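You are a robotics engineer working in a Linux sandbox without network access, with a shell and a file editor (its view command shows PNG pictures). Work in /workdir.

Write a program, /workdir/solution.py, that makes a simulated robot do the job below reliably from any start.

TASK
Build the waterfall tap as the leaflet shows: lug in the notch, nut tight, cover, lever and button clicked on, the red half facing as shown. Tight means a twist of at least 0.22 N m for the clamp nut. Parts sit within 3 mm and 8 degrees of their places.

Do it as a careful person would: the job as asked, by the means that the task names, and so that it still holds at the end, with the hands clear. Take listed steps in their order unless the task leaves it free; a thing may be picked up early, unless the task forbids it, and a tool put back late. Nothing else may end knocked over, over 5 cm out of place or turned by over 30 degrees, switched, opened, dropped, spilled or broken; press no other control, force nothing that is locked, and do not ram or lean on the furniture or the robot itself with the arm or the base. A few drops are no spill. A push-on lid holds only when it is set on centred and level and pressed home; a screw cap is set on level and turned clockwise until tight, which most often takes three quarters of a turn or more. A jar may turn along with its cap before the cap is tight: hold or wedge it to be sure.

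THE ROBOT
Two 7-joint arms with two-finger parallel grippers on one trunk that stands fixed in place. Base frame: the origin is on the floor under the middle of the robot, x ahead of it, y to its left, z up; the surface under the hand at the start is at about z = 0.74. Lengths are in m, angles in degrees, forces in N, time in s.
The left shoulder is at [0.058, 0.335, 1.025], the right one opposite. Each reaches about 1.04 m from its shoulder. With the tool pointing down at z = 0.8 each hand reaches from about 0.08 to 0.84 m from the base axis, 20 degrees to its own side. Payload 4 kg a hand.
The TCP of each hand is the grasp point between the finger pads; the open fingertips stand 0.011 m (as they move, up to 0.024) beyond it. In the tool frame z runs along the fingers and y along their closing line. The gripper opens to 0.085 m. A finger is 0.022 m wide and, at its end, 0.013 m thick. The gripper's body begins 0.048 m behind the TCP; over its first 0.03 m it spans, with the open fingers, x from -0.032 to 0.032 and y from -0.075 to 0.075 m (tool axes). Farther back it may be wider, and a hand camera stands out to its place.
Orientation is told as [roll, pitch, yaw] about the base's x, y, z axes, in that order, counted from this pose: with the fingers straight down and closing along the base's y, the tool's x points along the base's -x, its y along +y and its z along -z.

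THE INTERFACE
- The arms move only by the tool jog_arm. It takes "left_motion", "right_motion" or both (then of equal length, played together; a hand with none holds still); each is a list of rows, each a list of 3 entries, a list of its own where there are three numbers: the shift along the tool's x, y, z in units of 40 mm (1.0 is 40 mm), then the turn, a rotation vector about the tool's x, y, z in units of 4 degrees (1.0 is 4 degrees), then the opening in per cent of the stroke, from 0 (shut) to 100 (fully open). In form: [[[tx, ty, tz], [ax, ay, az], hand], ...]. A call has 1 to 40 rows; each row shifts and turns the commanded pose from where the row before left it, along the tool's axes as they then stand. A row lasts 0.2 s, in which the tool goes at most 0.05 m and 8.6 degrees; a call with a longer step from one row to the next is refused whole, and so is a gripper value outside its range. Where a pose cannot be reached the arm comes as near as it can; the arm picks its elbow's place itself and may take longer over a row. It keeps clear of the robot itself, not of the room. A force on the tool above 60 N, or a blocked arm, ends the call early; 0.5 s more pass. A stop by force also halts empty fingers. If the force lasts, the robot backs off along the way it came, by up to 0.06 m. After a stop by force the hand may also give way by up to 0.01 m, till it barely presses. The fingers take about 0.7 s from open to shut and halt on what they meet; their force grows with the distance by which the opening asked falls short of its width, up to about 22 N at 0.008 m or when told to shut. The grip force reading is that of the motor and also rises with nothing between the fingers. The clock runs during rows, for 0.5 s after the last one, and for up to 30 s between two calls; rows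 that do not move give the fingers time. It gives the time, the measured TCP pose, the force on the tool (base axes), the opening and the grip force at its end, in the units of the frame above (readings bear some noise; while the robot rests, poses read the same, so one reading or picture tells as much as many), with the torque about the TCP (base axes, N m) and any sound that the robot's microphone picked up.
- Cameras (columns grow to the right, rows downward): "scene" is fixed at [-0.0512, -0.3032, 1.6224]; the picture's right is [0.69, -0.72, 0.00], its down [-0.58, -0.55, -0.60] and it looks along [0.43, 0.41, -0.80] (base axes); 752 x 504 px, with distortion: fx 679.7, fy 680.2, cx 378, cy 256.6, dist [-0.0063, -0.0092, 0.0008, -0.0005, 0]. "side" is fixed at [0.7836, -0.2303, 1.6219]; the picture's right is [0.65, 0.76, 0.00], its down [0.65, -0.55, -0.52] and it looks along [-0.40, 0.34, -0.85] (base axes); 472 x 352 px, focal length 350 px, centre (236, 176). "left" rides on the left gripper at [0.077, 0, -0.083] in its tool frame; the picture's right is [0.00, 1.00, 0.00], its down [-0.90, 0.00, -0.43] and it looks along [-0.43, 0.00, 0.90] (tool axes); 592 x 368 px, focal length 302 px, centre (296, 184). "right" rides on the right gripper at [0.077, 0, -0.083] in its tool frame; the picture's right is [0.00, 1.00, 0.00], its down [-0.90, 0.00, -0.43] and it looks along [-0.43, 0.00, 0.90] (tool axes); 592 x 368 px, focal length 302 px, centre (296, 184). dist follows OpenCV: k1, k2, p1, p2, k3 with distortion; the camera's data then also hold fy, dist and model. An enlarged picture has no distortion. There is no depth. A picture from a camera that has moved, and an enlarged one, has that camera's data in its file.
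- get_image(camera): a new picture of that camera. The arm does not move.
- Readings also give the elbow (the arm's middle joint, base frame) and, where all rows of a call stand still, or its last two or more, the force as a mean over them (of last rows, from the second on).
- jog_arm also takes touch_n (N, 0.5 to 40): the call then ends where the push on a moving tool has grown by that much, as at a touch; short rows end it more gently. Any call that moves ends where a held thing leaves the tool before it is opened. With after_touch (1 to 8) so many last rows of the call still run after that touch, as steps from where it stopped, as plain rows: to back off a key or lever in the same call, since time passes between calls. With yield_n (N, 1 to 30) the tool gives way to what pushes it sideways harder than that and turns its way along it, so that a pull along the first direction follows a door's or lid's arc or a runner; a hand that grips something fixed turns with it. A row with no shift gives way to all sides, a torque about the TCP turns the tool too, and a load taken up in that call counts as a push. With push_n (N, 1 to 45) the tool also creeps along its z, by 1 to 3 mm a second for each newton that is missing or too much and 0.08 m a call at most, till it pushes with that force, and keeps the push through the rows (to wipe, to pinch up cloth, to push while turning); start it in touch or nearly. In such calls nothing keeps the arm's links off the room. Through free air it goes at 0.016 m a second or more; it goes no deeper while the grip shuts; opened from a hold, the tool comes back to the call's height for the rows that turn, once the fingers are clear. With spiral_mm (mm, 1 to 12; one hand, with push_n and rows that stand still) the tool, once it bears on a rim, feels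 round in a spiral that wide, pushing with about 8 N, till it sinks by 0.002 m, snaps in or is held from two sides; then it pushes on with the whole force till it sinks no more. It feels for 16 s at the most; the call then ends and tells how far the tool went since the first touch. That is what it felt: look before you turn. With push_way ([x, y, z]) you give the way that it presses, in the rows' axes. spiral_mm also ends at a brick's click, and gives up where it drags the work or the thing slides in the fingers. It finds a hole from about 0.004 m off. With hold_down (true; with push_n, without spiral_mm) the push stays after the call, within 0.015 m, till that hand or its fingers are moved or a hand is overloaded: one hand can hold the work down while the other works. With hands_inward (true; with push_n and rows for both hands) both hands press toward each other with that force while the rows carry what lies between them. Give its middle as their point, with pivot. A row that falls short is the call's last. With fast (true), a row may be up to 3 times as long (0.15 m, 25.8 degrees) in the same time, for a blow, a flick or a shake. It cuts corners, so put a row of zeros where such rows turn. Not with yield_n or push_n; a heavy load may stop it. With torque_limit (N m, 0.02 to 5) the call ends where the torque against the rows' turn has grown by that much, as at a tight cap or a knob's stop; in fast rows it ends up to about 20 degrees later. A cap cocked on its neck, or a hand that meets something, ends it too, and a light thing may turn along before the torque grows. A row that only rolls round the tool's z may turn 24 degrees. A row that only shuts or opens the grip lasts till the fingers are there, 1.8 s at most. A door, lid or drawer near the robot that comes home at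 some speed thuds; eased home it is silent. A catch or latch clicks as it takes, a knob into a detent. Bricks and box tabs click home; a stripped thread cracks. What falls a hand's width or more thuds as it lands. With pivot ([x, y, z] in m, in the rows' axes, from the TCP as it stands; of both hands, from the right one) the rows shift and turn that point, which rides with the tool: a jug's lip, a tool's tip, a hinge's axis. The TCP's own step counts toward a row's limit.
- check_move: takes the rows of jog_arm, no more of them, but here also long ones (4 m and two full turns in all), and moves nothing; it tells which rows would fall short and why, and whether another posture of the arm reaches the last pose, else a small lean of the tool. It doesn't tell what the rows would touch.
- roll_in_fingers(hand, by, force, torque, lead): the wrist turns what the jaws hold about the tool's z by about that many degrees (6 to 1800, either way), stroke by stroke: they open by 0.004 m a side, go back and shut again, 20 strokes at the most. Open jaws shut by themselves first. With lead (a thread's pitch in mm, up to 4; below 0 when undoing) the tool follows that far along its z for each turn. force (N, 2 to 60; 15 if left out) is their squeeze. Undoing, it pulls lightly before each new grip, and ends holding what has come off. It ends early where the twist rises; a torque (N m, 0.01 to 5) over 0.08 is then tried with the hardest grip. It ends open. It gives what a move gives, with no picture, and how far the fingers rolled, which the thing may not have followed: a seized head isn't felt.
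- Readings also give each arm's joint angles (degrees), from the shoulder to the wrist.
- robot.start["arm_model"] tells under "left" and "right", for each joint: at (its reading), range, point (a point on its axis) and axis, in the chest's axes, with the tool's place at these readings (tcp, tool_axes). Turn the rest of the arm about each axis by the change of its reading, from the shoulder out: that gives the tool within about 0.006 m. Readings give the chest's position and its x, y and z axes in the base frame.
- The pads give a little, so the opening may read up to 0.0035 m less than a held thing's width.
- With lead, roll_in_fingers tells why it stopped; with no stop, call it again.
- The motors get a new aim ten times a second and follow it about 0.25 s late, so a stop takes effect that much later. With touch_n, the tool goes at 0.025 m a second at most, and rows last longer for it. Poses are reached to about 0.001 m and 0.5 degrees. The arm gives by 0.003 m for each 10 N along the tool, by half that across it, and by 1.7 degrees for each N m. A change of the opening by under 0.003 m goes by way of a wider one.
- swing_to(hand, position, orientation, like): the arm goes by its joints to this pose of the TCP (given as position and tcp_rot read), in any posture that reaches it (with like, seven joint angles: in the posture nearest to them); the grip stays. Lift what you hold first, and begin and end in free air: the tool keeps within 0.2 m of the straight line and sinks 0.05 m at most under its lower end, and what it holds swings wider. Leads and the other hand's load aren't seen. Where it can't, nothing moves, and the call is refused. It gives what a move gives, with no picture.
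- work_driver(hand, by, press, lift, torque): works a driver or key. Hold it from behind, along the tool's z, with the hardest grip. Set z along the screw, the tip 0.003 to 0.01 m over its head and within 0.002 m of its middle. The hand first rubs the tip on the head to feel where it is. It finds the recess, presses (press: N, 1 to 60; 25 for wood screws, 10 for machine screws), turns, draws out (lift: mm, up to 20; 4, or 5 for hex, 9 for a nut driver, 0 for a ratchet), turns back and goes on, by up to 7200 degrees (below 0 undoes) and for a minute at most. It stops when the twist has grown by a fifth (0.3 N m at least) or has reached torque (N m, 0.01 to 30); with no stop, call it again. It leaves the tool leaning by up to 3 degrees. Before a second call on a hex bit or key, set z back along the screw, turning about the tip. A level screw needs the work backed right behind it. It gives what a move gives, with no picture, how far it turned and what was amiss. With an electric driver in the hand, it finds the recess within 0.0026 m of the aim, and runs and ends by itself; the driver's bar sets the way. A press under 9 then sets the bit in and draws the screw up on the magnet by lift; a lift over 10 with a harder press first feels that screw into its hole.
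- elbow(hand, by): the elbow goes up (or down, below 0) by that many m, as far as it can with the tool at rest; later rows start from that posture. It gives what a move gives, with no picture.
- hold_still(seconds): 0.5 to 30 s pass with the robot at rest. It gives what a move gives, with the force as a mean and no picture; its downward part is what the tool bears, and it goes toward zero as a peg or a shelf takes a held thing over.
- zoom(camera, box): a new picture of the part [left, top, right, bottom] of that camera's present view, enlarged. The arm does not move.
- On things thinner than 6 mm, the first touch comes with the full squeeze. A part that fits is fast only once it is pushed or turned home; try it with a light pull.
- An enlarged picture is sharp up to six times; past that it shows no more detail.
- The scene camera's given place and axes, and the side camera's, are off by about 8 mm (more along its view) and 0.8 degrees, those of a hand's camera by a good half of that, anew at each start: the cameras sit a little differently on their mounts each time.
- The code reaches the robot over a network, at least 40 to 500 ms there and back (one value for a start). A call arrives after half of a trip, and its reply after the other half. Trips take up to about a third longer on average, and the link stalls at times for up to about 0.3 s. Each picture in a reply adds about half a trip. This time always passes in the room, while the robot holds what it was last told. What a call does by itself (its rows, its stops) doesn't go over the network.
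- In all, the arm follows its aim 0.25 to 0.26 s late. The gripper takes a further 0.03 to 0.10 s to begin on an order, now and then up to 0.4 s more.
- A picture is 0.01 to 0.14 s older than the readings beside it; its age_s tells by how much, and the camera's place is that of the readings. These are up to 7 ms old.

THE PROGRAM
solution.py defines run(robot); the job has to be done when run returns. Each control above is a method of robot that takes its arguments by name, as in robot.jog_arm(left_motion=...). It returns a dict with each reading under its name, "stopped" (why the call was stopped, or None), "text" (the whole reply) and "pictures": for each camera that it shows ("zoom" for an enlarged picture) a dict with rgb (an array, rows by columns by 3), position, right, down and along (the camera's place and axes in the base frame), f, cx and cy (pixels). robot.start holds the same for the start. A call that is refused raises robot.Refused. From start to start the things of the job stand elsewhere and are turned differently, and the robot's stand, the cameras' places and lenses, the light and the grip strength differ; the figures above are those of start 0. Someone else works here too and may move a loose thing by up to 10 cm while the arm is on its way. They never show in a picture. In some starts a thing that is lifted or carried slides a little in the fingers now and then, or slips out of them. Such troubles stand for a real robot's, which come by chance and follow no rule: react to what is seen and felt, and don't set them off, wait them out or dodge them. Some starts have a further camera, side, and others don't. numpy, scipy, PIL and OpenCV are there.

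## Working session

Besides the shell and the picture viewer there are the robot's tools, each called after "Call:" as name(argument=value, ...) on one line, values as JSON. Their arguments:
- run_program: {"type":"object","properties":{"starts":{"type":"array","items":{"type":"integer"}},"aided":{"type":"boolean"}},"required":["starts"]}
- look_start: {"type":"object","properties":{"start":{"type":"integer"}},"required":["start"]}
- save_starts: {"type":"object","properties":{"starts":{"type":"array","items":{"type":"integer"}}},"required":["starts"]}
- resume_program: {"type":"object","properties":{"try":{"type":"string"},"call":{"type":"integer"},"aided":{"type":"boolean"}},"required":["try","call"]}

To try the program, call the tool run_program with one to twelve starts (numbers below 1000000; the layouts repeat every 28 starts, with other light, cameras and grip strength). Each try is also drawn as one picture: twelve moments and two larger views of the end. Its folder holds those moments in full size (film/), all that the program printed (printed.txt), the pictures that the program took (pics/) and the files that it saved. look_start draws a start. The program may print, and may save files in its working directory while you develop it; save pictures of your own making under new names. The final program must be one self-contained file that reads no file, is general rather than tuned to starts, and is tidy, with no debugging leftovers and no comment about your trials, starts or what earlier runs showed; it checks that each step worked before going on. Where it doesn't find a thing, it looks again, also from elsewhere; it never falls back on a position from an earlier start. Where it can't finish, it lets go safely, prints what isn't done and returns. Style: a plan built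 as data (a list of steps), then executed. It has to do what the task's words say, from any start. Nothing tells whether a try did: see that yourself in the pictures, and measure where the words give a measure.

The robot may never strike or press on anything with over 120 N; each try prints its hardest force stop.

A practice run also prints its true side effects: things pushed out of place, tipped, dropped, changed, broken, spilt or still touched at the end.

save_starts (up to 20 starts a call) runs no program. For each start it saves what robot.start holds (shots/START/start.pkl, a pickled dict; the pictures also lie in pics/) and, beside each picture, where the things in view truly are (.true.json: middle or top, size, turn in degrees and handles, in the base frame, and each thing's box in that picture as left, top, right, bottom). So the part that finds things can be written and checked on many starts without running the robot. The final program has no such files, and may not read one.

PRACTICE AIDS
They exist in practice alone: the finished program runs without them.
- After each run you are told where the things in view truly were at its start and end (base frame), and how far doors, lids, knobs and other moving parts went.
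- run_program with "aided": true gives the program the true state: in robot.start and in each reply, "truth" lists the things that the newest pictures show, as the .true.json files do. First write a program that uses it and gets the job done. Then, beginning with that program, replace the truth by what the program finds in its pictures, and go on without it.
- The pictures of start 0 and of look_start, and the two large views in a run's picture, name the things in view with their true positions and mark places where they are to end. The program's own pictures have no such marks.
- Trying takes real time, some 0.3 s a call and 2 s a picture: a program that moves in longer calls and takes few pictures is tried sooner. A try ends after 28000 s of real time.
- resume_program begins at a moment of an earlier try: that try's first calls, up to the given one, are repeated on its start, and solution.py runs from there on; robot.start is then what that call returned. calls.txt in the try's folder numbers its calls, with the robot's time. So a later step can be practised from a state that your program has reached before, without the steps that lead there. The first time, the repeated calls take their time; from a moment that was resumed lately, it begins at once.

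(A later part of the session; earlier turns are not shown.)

```bash
cd /workdir && cat src/a_shapes.py
```

```text
"""Builds the waterfall tap: comb, cartridge, nut, cover, lever, button and pop-up rod.

PLAN, at the end, lists the steps; each checks its own result and is tried again after a setback.
Things are found by fitting models of their shapes to the hand cameras' pictures.
Lengths are in mm and angles in degrees; z counts from the nominal table top.
A pose is a 4 x 4 matrix.
"""
import re
from collections import namedtuple
from contextlib import suppress
from functools import lru_cache
from itertools import chain, product
from operator import itemgetter

import cv2
import numpy as np
from scipy.spatial import cKDTree
from scipy.spatial.transform import Rotation

TABLE_HEIGHT = 740.0
X, Y, Z = np.eye(3)
first = itemgetter(0)


# ---------------------------------------------------------------- geometry

def unit(v):
    return v / (np.linalg.norm(v, axis=-1, keepdims=True) + 1e-12)


def pose(at=(0, 0, 0), turn=(0, 0, 0)):
    """The pose with this origin and this rotation vector."""
    matrix = np.eye(4)
    matrix[:3, :3] = Rotation.from_rotvec(np.asarray(turn, float), degrees=True).as_matrix()
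    matrix[:3, 3] = at
    return matrix


def about(point, turn):
    """The turn by this rotation vector about a point."""
    return pose(point, turn) @ pose(np.negative(point))


def inverse(matrix):
    return np.linalg.inv(matrix)


def carry(matrix, points):
    """Points given in a pose's frame, as seen from outside it."""
    return np.asarray(points, float) @ matrix[:3, :3].T + matrix[:3, 3]


def turn_of(matrix):
    return Rotation.from_matrix(matrix[:3, :3]).as_rotvec(degrees=True)


def bearing(v):
    return np.degrees(np.arctan2(v[1], v[0]))


def heading(angle):
    return np.array([np.cos(np.radians(angle)), np.sin(np.radians(angle)), 0.0])


def angle_between(a, b):
    return np.degrees(np.arccos(np.clip(unit(a) @ unit(b), -1, 1)))


def steps_between(low, high, spacing):
    """The middles of equal steps of about this size."""
    count = max(1, int(round((high - low) / spacing)))
    return low + (np.arange(count) + 0.5) * (high - low) / count


def both_ways(most, step):
    return np.arange(-most, most + step / 2, step)


def at_height(xy, z):
    return np.column_stack([xy, np.broadcast_to(z, len(xy))])


# ---------------------------------------------------------------- shapes

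class Solid:
    """An upright piece of a thing. `shows` names the edges that pictures show well:
    t(op), b(ottom) and s(ides); `trust` is their weight in a fine measurement.
    `tint` is its colour, where that is dependable."""

    def __init__(self, z, bevel=0.0, shows='tbs', trust=1.0, tint=None):
        self.low, self.high = z
        self.bevel, self.shows, self.trust, self.tint = bevel, shows, trust, tint

    def distance(self, points):
        """Signed distance of points from the solid, below zero inside."""
        across = self.distance_across(points[..., 0], points[..., 1])
        along = np.maximum(self.low - points[..., 2], points[..., 2] - self.high)
        return np.where((across > 0) & (along > 0), np.hypot(across, along), np.maximum(across, along))

    def edges(self, eye, spacing):
        """Points on the edges and their directions, side by side in one array."""
        found = [np.zeros((0, 6))]
        for letter, z, inset in (('t', self.high, self.bevel), ('b', self.low, 0.0)):
            if letter in self.shows:
                xy, way = self.rim(inset, spacing)
                found.append(np.hstack([at_height(xy, z), at_height(way, 0)]))
        if 's' in self.shows:
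            heights = steps_between(self.low, self.high - self.bevel, spacing)
            found.append(np.array([[*xy, z, 0, 0, 1] for xy in self.flanks(eye) for z in heights]))
        return np.vstack(found)

    def skin(self, spacing, inset=0.0):
        """Points all over the surface."""
        rim = self.rim(0.0, spacing)[0]
        grid = np.stack(np.meshgrid(*(steps_between(a, b, spacing)
                                      for a, b in zip(rim.min(0), rim.max(0)))), -1).reshape(-1, 2)
        face = grid[self.distance_across(*grid.T) < -inset]
        levels = np.linspace(self.low + inset, self.high - inset, int((self.high - self.low) / spacing) + 2)
        return np.vstack([at_height(face, self.high), at_height(face, self.low)]
                         + [at_height(rim, z) for z in levels])


class Tube(Solid):
    def __init__(self, radius, z, bore=0.0, at=(0, 0), **looks):
        super().__init__(z, **looks)
        self.radius, self.bore, self.at = radius, bore, np.array(at, float)

    def distance_across(self, x, y):
        r = np.hypot(x - self.at[0], y - self.at[1])
        return np.maximum(r - self.radius, self.bore - r) if self.bore else r - self.radius

    def rim(self, inset, spacing):
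        points, ways = [], []
        for r in filter(None, (self.radius - inset, self.bore)):
            angles = steps_between(0, 2 * np.pi, min(spacing / r, np.pi / 6))
            points.append(self.at + r * np.column_stack([np.cos(angles), np.sin(angles)]))
            ways.append(np.column_stack([-np.sin(angles), np.cos(angles)]))
        return np.vstack(points), np.vstack(ways)

    def flanks(self, eye):
        toward = eye[:2] - self.at
        spread = np.degrees(np.arccos(min(1.0, self.radius / (np.linalg.norm(toward) + 1e-9))))
        return [self.at + self.radius * heading(bearing(toward) + side)[:2] for side in (spread, -spread)]


class Prism(Solid):
    def __init__(self, corners, z, **looks):
        """The corners of a convex outline, counter-clockwise."""
        super().__init__(z, **looks)
        self.corners = np.array(corners, float)
        sides = np.roll(self.corners, -1, axis=0) - self.corners
        self.lengths, self.ways = np.linalg.norm(sides, axis=1), unit(sides)
        self.normals = self.ways[:, ::-1] * [1, -1]

    def distance_across(self, x, y):
        return np.max([(x - c[0]) * n[0] + (y - c[1]) * n[1] for c, n in zip(self.corners, self.normals)], axis=0)

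    def rim(self, inset, spacing):
        rows = np.array([[*(corner + s * way - inset * normal), *way]
                         for corner, way, normal, length in zip(self.corners, self.ways, self.normals, self.lengths)
                         if length > 1
                         for s in steps_between(inset, length - inset, spacing)])
        return rows[:, :2], rows[:, 2:]

    def flanks(self, eye):
        return self.corners


def box(x, y, z, **looks):
    (x0, x1), (y0, y1) = sorted(x), sorted(y)
    return Prism([(x0, y0), (x1, y0), (x1, y1), (x0, y1)], z, **looks)


def ring_of(radius, angles, at=(0, 0)):
    return [np.add(at, radius * heading(a)[:2]) for a in angles]


class Body(namedtuple('Body', 'solids pose')):
    """Solids at a pose."""

    def distance(self, points):
        local = carry(inverse(self.pose), points)
        return np.min([solid.distance(local) for solid in self.solids], axis=0)

    def skin(self, spacing):
        return carry(self.pose, np.vstack([solid.skin(spacing) for solid in self.solids]))

    def ball(self):
        """The middle and the radius of a ball round the body."""
        skin = self.skin(4)
        middle = (skin.min(0) + skin.max(0)) / 2
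        return middle, np.linalg.norm(skin - middle, axis=1).max()


# Every part has its origin in the middle of its foot, z up, and x where the spout points in the end.
PLATE_HEIGHT = 13.5
PLATE = [box((-62, 48), (-62, 62), (0, PLATE_HEIGHT), bevel=0.5, shows='t', trust=0.02, tint='dark')]
BOLTS = [Prism(ring_of(4.7, range(0, 360, 60), (x, y)), (14, 17), shows='t', tint='pale')
         for x in (-50, 36) for y in (-50, 50)]
TAP_BODY = [
    Tube(25, (14, 104), bore=16, shows=''),
    Tube(19, (104, 116), bore=16.2, bevel=0.8, shows='t'),
    Tube(8.2, (14, 52.3), bore=4.4, at=(-42, 0), shows='t', trust=0.3),
    box((20, 123), (-19.6, 19.6), (57, 62), shows=''),
    *(box((20, 123), (16.3 * side, 19.6 * side), (62, 76), shows='') for side in (-1, 1)),
]
TAP = PLATE + BOLTS + TAP_BODY
COMB = [
    box((-6, 6), (-16, 16), (15, 27), bevel=0.4, tint='grey'),
    box((-6, 6), (-16, 16), (0, 15), shows='bs'),
]
CARTRIDGE = [
    Tube(15, (2, 41.4), bevel=0.2, tint='blue'),
    Tube(14, (0, 2), shows=''),
    Tube(10.5, (42, 57), tint='grey'),
    box((-4.5, 4.5), (-4.5, 4.5), (57, 69.8), shows='ts'),
    box((-3, 3), (-3, 3), (69.8, 71.3), shows='t'),
    box((14.5, 18.1), (-2.7, 2.7), (30, 40), shows='ts', tint='yellow'),
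]
NUT = [
    Tube(22.3, (13, 16.1), bore=11, bevel=0.5, shows='t'),
    Tube(22.3, (0, 13), bore=19, shows='bs'),
]
COVER = [
    Tube(11.1, (23, 24.7), bore=10.9, shows='t'),
    Tube(23.4, (15, 18.6), shows='t', trust=0.2, tint='grey'),
    Tube(25, (0, 15), bore=22.6, shows='bs', trust=0.5),
]
LEVER = [
    Tube(22, (18, 24.1), bore=7, bevel=2, shows='t', tint='grey'),
    Tube(22, (0, 18), shows='s'),
    box((19, 65), (-11.5, 11.5), (17, 23.8), bevel=1.5, shows='t', tint='grey'),
]
BUTTON = [
    Prism(ring_of(8, range(180, 361, 30)), (14, 14.8), shows='', tint='red'),
    Prism(ring_of(8, range(0, 181, 30)), (14, 14.8), shows='', tint='blue'),
    box((-7.5, 7.5), (-0.01, 0.01), (14, 14.8), shows='t'),
    Tube(8.2, (13.5, 14.8), shows='t'),
    Tube(9.5, (6.5, 13.5), shows='bs', trust=0.3),
    Tube(6.3, (0, 6.5), shows='bs', trust=0.3),
]
ROD = [
    Tube(5.4, (88, 92), shows='t'),
    Tube(7, (76, 88), shows='s'),
    Tube(5.4, (70, 76), shows='b'),
    Tube(3, (0, 70), shows='bs'),
]
BESIDE_ROD = [Tube(6.3, (0, 66), shows='s')]
STAND = [Tube(27, (0, 32), bore=4.4, bevel=0.8, tint='brown')]
LEAFLET_FOOT = [box((0, 14), (-210, 210), (0, 4), shows='t', tint='grey')]
LEAFLET = [box((0, 6), (-225, 225), (0, 315))]
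LEAFLET_LEAN = 32.0

# A part that has fallen over shows other edges, and a round one may have rolled by any angle.
FALLEN_COMB = [
    box((-6, 6), (-16, 16), (13.5, 27), bevel=0.4, tint='grey'),
    *(box((-6, 6), (y - 0.9, y + 0.9), (0, 13.5), shows='bs') for y in np.linspace(-15.1, 15.1, 7)),
]
FALLEN_CARTRIDGE = [*CARTRIDGE[:3], Tube(5, (57, 71), shows='')]
FALLEN_NUT = [
    Tube(19, (13, 16.1), bore=11, shows='tb'),
    Tube(22.3, (0, 16.1), bore=19, shows='bs'),
]
FALLEN_COVER = [
    COVER[0],
    Tube(22.6, (17, 19), bore=18, shows='', tint='grey'),
    Tube(25, (0, 15), bore=22.6, shows='b', tint='grey'),
]
NUT_ON_ITS_RIM = [
    Tube(22.3, (0, 13), bore=19.5, shows='bs'),
    Tube(22.3, (13, 16.1), bore=11, shows='t'),
]
COVER_ON_ITS_RIM = [
    Tube(25.2, (0, 17), bore=22.6, shows='bs'),
    Tube(22, (17, 21.5), shows=''),
    Tube(11.1, (21.5, 24.7), bore=10.9, shows='t'),
    box((-25.2, -22), (-11, 11), (1, 16), shows='', tint='grey'),
]
FALLEN_LEVER = [
    Tube(22, (0, 24.1), shows='b', tint='grey'),
    box((-4.8, 4.8), (-4.8, 4.8), (0, 1), shows='b'),
    box((19, 65), (-11.5, 11.5), (17, 23.8), shows='b', tint='grey'),
]
LEVER_ON_ITS_SIDE = {up: [
    Tube(22, (0, 24.1), bore=7, bevel=1, shows='tb'),
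    box((19, 65), (-11.5, 11.5), (17, 23.8), shows=''),
    box((19, 65), (11.2 * up, 11.5 * up), (17.4, 23.4), tint='grey'),
    box((-8, 8), (20.5 * up, 22 * up), (1, 23), shows='', tint='grey'),
] for up in (1, -1)}
FALLEN_BUTTON = [
    Tube(8.2, (13.5, 14.8), shows='t'),
    Tube(9.5, (6.5, 13.5), shows='bs'),
    Tube(6.6, (0, 6.5), shows='bs', tint='grey'),
]
FALLEN_ROD = [
    Tube(5.4, (88, 92), shows='t'),
    Tube(7, (76, 88), shows='s', tint='grey'),
    Tube(5.4, (70, 76), shows='b'),
    Tube(3, (0, 70), shows='bs', tint='grey'),
]

# Behind the fingers, in the tool's frame: the palm, then the wrist, the camera and the arm's last link.
PALM = box((-32, 32), (-48, 48), (-78, -48))
ARM_END = [
    box((-60, 44), (-45, 45), (-130, -78)),
    box((44, 108), (-25, 25), (-125, -72)),
    Tube(48, (-330, -130)),
]


def finger_reach(gap):
    """How far the fingertips stand beyond the TCP at this opening."""
    return np.sqrt(57.2 ** 2 - (gap / 2 - 4.9) ** 2) - 32.7


def finger_solids(gap):
    """The fingers, which thicken from the tips back, and their knuckles, in the tool's frame."""
    tip, inner = finger_reach(gap), gap / 2
    pieces = (11, 8, 0, 38), (11, 14, 6, 38), (13, 22, 24, 45), (14, 32, 36, 58)
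    fingers = [box((-half, half), (side * inner, side * (inner + thickness)), (tip - back, tip - front))
               for side in (-1, 1) for half, thickness, front, back in pieces]
    knuckles = [box((-20, 20), (side * max(inner - 3, 1), side * 75), (-78, min(tip - 52, -28))) for side in (-1, 1)]
    return fingers + knuckles


def hand_solids(gap):
    return finger_solids(gap) + [PALM] + ARM_END
```

```bash
cd /workdir && cat src/b_vision.py
```

```text
# ---------------------------------------------------------------- pictures

CAMERA_PLACE = np.array([77.0, 0.0, -83.0])
CAMERA_AXES = np.array([[0, 1, 0], [-0.9026, 0, -0.4306], [-0.4306, 0, 0.9026]]).T
FAINT_EDGE = 0.03
SIGHT_STEPS = np.r_[0.8, 1.5, 2.5, np.arange(4, 40, 2), np.arange(40, 170, 4)]


def to_mm(position):
    return np.asarray(position, float) * 1000 - TABLE_HEIGHT * Z


def ramp(value, low, high):
    return np.clip((value - low) / (high - low), 0, 1)


def sample(image, uv):
    """The image's values at these pixel positions, of any array shape."""
    flat = uv.reshape(-1, 2).astype(np.float32)
    grid = np.resize(flat, (len(flat) // 1000 + 1, 1000, 2))
    values = cv2.remap(image, grid, None, cv2.INTER_LINEAR, borderMode=cv2.BORDER_REPLICATE)
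    return values.reshape(-1, *image.shape[2:])[:len(flat)].reshape(uv.shape[:-1] + image.shape[2:])


def edge_field(image, faint):
    """Edges as vectors at twice the angle of their normals, nearly of unit length where distinct."""
    gx, gy = (cv2.Sobel(image, cv2.CV_32F, *order, scale=1 / 8) for order in ((1, 0), (0, 1)))
    xx, yy, xy = (gx * gx).sum(2), (gy * gy).sum(2), (gx * gy).sum(2)
    return np.dstack([xx - yy, 2 * xy]) / (xx + yy + faint ** 2)[..., None]


def thinned(points, count):
    return points[np.random.default_rng(0).permutation(len(points))[:count]]


def doubled(normals):
    """The vectors at twice the angle, so that opposite normals count alike."""
    return np.stack([normals[..., 0] ** 2 - normals[..., 1] ** 2, 2 * normals[..., 0] * normals[..., 1]], -1)


class View:
    """A hand camera's picture. `mount` holds the camera's error on its hand, shared by all its views."""

    def __init__(self, picture, tool, gap, mount):
        self.mount = mount
        self.tool = tool  #DBG
        self.hand, self.fingers = Body(hand_solids(gap), tool), Body(finger_solids(gap), tool)
        told = pose(to_mm(picture['position']))
        told[:3, :3] = Rotation.from_matrix(np.array([picture[k] for k in ('right', 'down', 'along')]).T).as_matrix()
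        self.socket = tool @ pose(CAMERA_PLACE)
        self.aim = inverse(self.socket) @ told
        self.focal, self.centre = picture['f'], np.array([picture['cx'], picture['cy']]) - 0.5
        self.image = np.log(cv2.GaussianBlur(picture['rgb'].astype(np.float32), (0, 0), 1.0) + 25)
        self.size = np.array(self.image.shape[1::-1])
        self.field = edge_field(self.image, FAINT_EDGE)
        self.tints = self.find_tints()

    def find_tints(self):
        """How surely each pixel has each tint, most of them told against the colour of the table."""
        red, green, blue = np.moveaxis(self.image, 2, 0)
        warmth = red - blue
        wood = (warmth > np.percentile(warmth, 40)) & (green > np.percentile(green, 25))
        r, g, b = np.median(self.image[wood], axis=0)
        return {'red': ramp(red - green - (r - g), 0.2, 0.45),
                'brown': ramp(red - green - (r - g), 0.02, 0.12),
                'blue': ramp(-warmth, 0.25, 0.5),
                'grey': ramp(r - b - warmth, 0.3 * (r - b), 0.7 * (r - b) + 0.02),
                'yellow': ramp(green - blue - (g - b), 0.05, 0.25),
                'dark': ramp(g - green, 0.15, 0.45) * ramp(r - b - warmth, 0, 0.5 * (r - b) + 0.02),
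                'pale': ramp(g - green, 0.6, 0.3)}

    @property
    def camera(self):
        return self.socket @ pose(self.mount[:3], self.mount[3:]) @ self.aim

    def project(self, points):
        local = carry(inverse(self.camera), points)
        return self.centre + self.focal * local[..., :2] / np.maximum(local[..., 2:], 1e-3)

    def scale_at(self, point):
        """Pixels to the mm at this point."""
        return self.focal / np.linalg.norm(point - self.camera[:3, 3])

    def frames(self, uv):
        return ((uv > 2) & (uv < self.size - 3)).all(-1)

    def shows(self, points, bodies):
        """Which points lie in the picture with nothing in front of them."""
        shown = self.frames(self.project(points))
        shown[shown] = in_sight(points[shown], self.camera[:3, 3], bodies)
        shown[shown] = in_sight(points[shown], self.camera[:3, 3], [self.hand], lambda far: far - SIGHT_STEPS[22:])
        return shown

    def edges(self, body, others, spacing):
        """The body's edges that this view can see: points in its frame, pixels, normals and solids' numbers."""
        eye = carry(inverse(body.pose), self.camera[:3, 3])
        edges = np.vstack([at_height(solid.edges(eye, spacing), i) for i, solid in enumerate(body.solids)])
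        edges = edges[self.shows(carry(body.pose, edges[:, :3]), [body, *others])]
        uv = self.project(carry(body.pose, edges[:, :3]))
        ways = self.project(carry(body.pose, edges[:, :3] + edges[:, 3:6])) - uv
        broadside = np.linalg.norm(ways, axis=1) > 0.3 * self.scale_at(body.pose[:3, 3])
        edges, uv, ways = edges[broadside], uv[broadside], ways[broadside]
        return edges[:, :3], uv, unit(ways[:, ::-1] * [1, -1]), edges[:, 6].astype(int)


def in_sight(points, eye, bodies, depths=lambda far: SIGHT_STEPS):
    """Which points have no body on their line to the eye, as tried at these depths from each point."""
    far = np.linalg.norm(eye - points, axis=1, keepdims=True)
    rays = points[:, None] + unit(eye - points)[:, None] * np.maximum(depths(far), 0)[..., None]
    free = np.ones(len(points), bool)
    for body in bodies:
        free[free] = body.distance(rays[free]).min(axis=1, initial=1) > -0.15
    return free


# ---------------------------------------------------------------- searching the table

class Chart:
    """A part of the table as several views show it from above, at any height."""

    def __init__(self, views, middle, span, margin, cell, screens=()):
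        """Things are sought within `span` of the middle and may stand out by `margin`.
        What lies behind the hand or one of the screens in a view doesn't count."""
        self.cell, self.screens, self.border = cell, screens, int(margin / cell) + 2
        halves = [int(half / cell) + self.border for half in np.broadcast_to(span, 2)]
        self.sheet = middle[:2] + cell * np.stack(np.meshgrid(*(np.arange(-n, n + 1) for n in halves)), -1)
        self.grid = self.sheet[self.border:-self.border, self.border:-self.border]
        self.views, self.layers = views, {}
        self.sources = [self.prepare(view) for view in views]

    def prepare(self, view):
        """The view's colours and tints, smoothed to the cell's size, and where nothing hides the table."""
        clear = np.zeros(view.size[::-1], np.float32)
        clear[3:-3, 3:-3] = 1
        for body in [view.fingers, *self.screens]:
            for solid in body.solids:
                outline = view.project(carry(body.pose, solid.skin(12)))
                cv2.fillConvexPoly(clear, cv2.convexHull(np.clip(outline, -3e3, 3e3).astype(np.int32)), 0)
        blur = 0.4 * self.cell * view.focal / view.camera[2, 3]
        maps = np.dstack([view.image, *view.tints.values()])
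        return cv2.GaussianBlur(maps, (0, 0), blur), cv2.erode(clear, np.ones((5, 5)))

    def layer(self, height):
        """The mean over the views of the edge field and of the tints at this height."""
        if height not in self.layers:
            total, count = 0, 0
            points = np.dstack([self.sheet, np.full(self.sheet.shape[:2], height)])
            for view, (maps, clear) in zip(self.views, self.sources):
                uv = view.project(points).astype(np.float32)
                weight = cv2.remap(clear, uv, None, cv2.INTER_NEAREST)[..., None]
                flat = cv2.remap(maps, uv, None, cv2.INTER_LINEAR)
                field = cv2.GaussianBlur(edge_field(flat[..., :3].copy(), 0.09), (0, 0), 0.6)
                total, count = total + weight * np.dstack([field, flat[..., 3:]]), count + weight
            mean = np.moveaxis(total / np.maximum(count, 1), 2, 0)
            self.layers[height] = dict(zip(('cos', 'sin', *self.views[0].tints), np.ascontiguousarray(mean)))
        return self.layers[height]

    def pattern(self, body):
        """What the body looks like from above: level edges, points of each tint, and the table round it."""
        eye = body.pose[:3, 3] + 3000 * Z
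        edges = np.vstack([s.edges(carry(inverse(body.pose), eye), self.cell) for s in body.solids])
        points, ways = carry(body.pose, edges[:, :3]), edges[:, 3:] @ body.pose[:3, :3].T
        keep = (np.abs(ways[:, 2]) < 0.7) & (points[:, 2] > 2) & in_sight(points, eye, [body])
        patches = {}
        for solid in filter(lambda s: s.tint, body.solids):
            skin = carry(body.pose, solid.skin(1.5 * self.cell, inset=0.5))
            patches.setdefault(solid.tint, []).extend(skin[body.distance(skin + 1.5 * Z) > 1])
        patches = {tint: np.array(skin) for tint, skin in patches.items() if skin}
        patches = {tint: skin[in_sight(skin, eye, [body])] for tint, skin in patches.items()}
        patches = {tint: thinned(skin, 40) for tint, skin in patches.items() if len(skin)}
        outline = cv2.convexHull(body.skin(4)[:, :2].astype(np.float32))[:, 0]
        around = at_height(np.vstack([outline + 9 * heading(angle)[:2] for angle in range(0, 360, 30)]), 0)
        around = around[[cv2.pointPolygonTest(outline, tuple(p[:2]), True) < -7 for p in around]]
        return points[keep], unit(ways[keep]), patches, thinned(around, 30)

    def respond(self, points, name, weights=1.0):
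        """For every cell, the weighted mean of one map over these points placed there."""
        rows, columns = self.grid.shape[:2]
        total = np.zeros((rows, columns), np.float32)
        corners = np.clip(np.round(points[:, :2] / self.cell).astype(int) + self.border, 0, 2 * self.border)
        heights = np.round(points[:, 2] / 3) * 3
        for (x, y), height, weight in zip(corners, heights, np.resize(weights, len(points)).tolist()):
            total += weight * self.layer(height)[name][y:y + rows, x:x + columns]
        return total / len(points)

    def search(self, body, yaws, allowed=None, count=1):
        """The likeliest poses, with their scores, of a body that rests as given, turned by any of these yaws."""
        points, ways, patches, around = self.pattern(body)
        scores = []
        for yaw in yaws:
            spin = pose(turn=yaw * Z)
            wanted = -doubled(carry(spin, ways))
            edge = sum(self.respond(carry(spin, points), name, wanted[:, i]) for i, name in enumerate(('cos', 'sin')))
            tints = [self.respond(carry(spin, skin), tint) for tint, skin in patches.items()]
            alone = 1 - 0.8 * self.respond(carry(spin, around), 'grey')
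            scores.append(edge * alone * (0.25 + 0.75 * np.mean(tints, axis=0) if tints else 1))
        best, which = np.max(scores, axis=0), np.argmax(scores, axis=0)
        if allowed is not None:
            best[~allowed] = -1
        found = []
        for _ in range(count):
            cell = np.unravel_index(best.argmax(), best.shape)
            found.append((best[cell], pose([*self.grid[cell], 0], yaws[which[cell]] * Z) @ body.pose))
            best[np.linalg.norm(self.grid - self.grid[cell], axis=2) < 15] = -1
        return found


# ---------------------------------------------------------------- fitting

def common_shift(view, uv, normals, reach):
    """The shift in pixels that brings most of these edges onto the picture's edges."""
    stride = max(1.0, reach / 14)
    field = cv2.GaussianBlur(view.field, (0, 0), 0.6 * stride)
    span = np.arange(-reach, reach + stride / 2, stride)
    shifts = np.stack(np.meshgrid(span, span), -1).reshape(-1, 2)
    agreement = (sample(field, uv + shifts[:, None]) * doubled(normals)).sum(2).mean(1)
    return shifts[np.argmax(agreement * (1 - 0.1 * (shifts ** 2).sum(1) / reach ** 2))]


def nearest_edges(view, uv, normals, reach):
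    """How far along its normal each edge lies in the picture, and how distinct it is there."""
    span = np.arange(-np.ceil(reach) - 2, np.ceil(reach) + 3)
    lines = uv[:, None] + normals[:, None] * span[:, None]
    sideways = normals[:, None, ::-1] * [1, -1]
    profile = np.mean([sample(view.image, lines + k * sideways) for k in (-2, 0, 2)], axis=0)
    slope = np.linalg.norm(profile[:, 2:] - profile[:, :-2], axis=2) / 2
    before, here, after = slope[:, :-2], slope[:, 1:-1], slope[:, 2:]
    strength = here ** 2 / (here ** 2 + FAINT_EDGE ** 2)
    merit = strength * here ** 0.3 * np.exp(-(span[2:-2] / reach) ** 2) * (here >= before) * (here >= after)
    pick = np.arange(len(uv)), merit.argmax(1)
    fraction = (after - before)[pick] / (2 * (2 * here - before - after)[pick] + 1e-9)
    return span[2:-2][pick[1]] + np.clip(fraction, -0.5, 0.5), strength[pick] * (merit[pick] > 0)


def fit(views, solids, model, spreads, others=(), slack=3.0, spacing=1.5):
    """Finds the values for which the pose model(values) puts the solids' edges on those in the views.

    The values start at zero and are expected within `spreads`; the edges may lie `slack` mm off.
    The whole outline is shifted into place first, then each solid's, then each bit of edge.
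    """
    spreads = np.asarray(spreads, float)
    values = np.zeros(len(spreads))
    stages = [('whole', slack)] + [('solid', r) for r in (5.0, 3.0, 2.0) if r < slack / 3]
    for grain, reach in stages + [('edge', r) for r in (1.6, 1.2, 0.9, 0.7, 0.5, 0.5)]:
        body = Body(solids, model(values))
        marks = []
        for view in views:
            points, uv, normals, owners = view.edges(body, others, spacing)
            scale = view.scale_at(body.pose[:3, 3])
            if len(points) < 8:
                continue
            if grain == 'edge':
                offsets, weights = nearest_edges(view, uv, normals, max(2.0, reach * scale))
                weights = 4 * weights * np.array([solid.trust for solid in solids])[owners]
            else:
                offsets, weights = np.zeros((2, len(uv)))
                for group in [owners == i for i in set(owners)] if grain == 'solid' else [owners >= 0]:
                    offsets[group] = normals[group] @ common_shift(view, uv[group], normals[group], reach * scale)
                    weights[group] = min(1.0, 30 / group.sum()) * (group.sum() >= 8)
            marks.append((view, points, uv + offsets[:, None] * normals, normals / scale, weights))
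        if not marks:
            break

        def misses(trial):
            place = model(trial)
            return np.concatenate([((view.project(carry(place, points)) - goal) * normals).sum(1)
                                   for view, points, goal, normals, _ in marks])

        for _ in range(2):
            miss = misses(values)
            slopes = np.column_stack([misses(values + step) - miss for step in 0.01 * np.eye(len(values))]) / 0.01
            change, trust = np.zeros(len(values)), np.concatenate([weights for *_, weights in marks])
            for _ in range(6):
                weights = trust / (1 + ((miss + slopes @ change) / (0.4 * reach)) ** 2)
                change = -np.linalg.solve(slopes.T * weights @ slopes + np.diag(spreads ** -2),
                                          slopes.T * weights @ miss + values / spreads ** 2)
            values = values + change
    return model(values)


def scan(views, solids, places, others=()):
    """How well the solids' edges agree with the views at each of these poses, which lie near the first."""
    places, total, count = np.array(places), 0, 0
    for view in views:
        points, _, normals, _ = view.edges(Body(solids, places[0]), others, 1.2)
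        if len(points):
            field = cv2.GaussianBlur(view.field, (0, 0), 0.35 * view.scale_at(places[0, :3, 3]))
            uv = view.project(points @ places[:, :3, :3].transpose(0, 2, 1) + places[:, None, :3, 3])
            total, count = total + (sample(field, uv) * doubled(normals)).sum((1, 2)), count + len(points)
    return total / max(count, 1) + np.zeros(len(places))


def likeness(views, body, others=()):
    """How well the views agree with the body where it is, from 0 to 1: edges in place, and tints."""
    edges, tints = [], {}
    for view in views:
        points, uv, normals, _ = view.edges(body, others, 1.5)
        if len(points):
            reach = max(1.0, 0.5 * view.scale_at(body.pose[:3, 3]))
            lines = uv[:, None] + normals[:, None] * np.linspace(-reach, reach, 5)[:, None]
            edges.extend((sample(view.field, lines) * doubled(normals)[:, None]).sum(2).max(1))
        for solid in filter(lambda s: s.tint, body.solids):
            skin = carry(body.pose, solid.skin(3.0, inset=0.7))
            skin = skin[view.shows(skin, [body, *others])]
            tints.setdefault(solid.tint, []).extend(sample(view.tints[solid.tint], view.project(skin)))
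    if len(edges) < 12:
        return 0.0
    tints = [np.mean(values) for values in tints.values() if len(values) > 3]
    return float(np.mean(edges) * (0.5 + 0.5 * np.mean(tints) if tints else 1))


def button_spin(views, place, others):
    """By how much the line between red and blue shows the button turned from this pose; None if it can't be seen."""
    face = Tube(6, (0, BUTTON[0].high)).skin(0.4)
    face = face[face[:, 2] == BUTTON[0].high]
    spins, agreement = np.arange(-180, 180), []
    for view in views:
        spots = face[view.shows(carry(place, face), others)]
        colours = sample(view.tints['blue'] - view.tints['red'], view.project(carry(place, spots)))
        if min((colours > 0.5).sum(), (colours < -0.5).sum()) > len(face) / 6:
            across = np.array([heading(spin + 90) for spin in spins]) @ spots.T
            agreement.append(np.max([np.tanh(2 * (across - shift)) @ colours for shift in both_ways(2, 0.2)], axis=0))
    return spins[np.sum(agreement, axis=0).argmax()] if agreement else None
```

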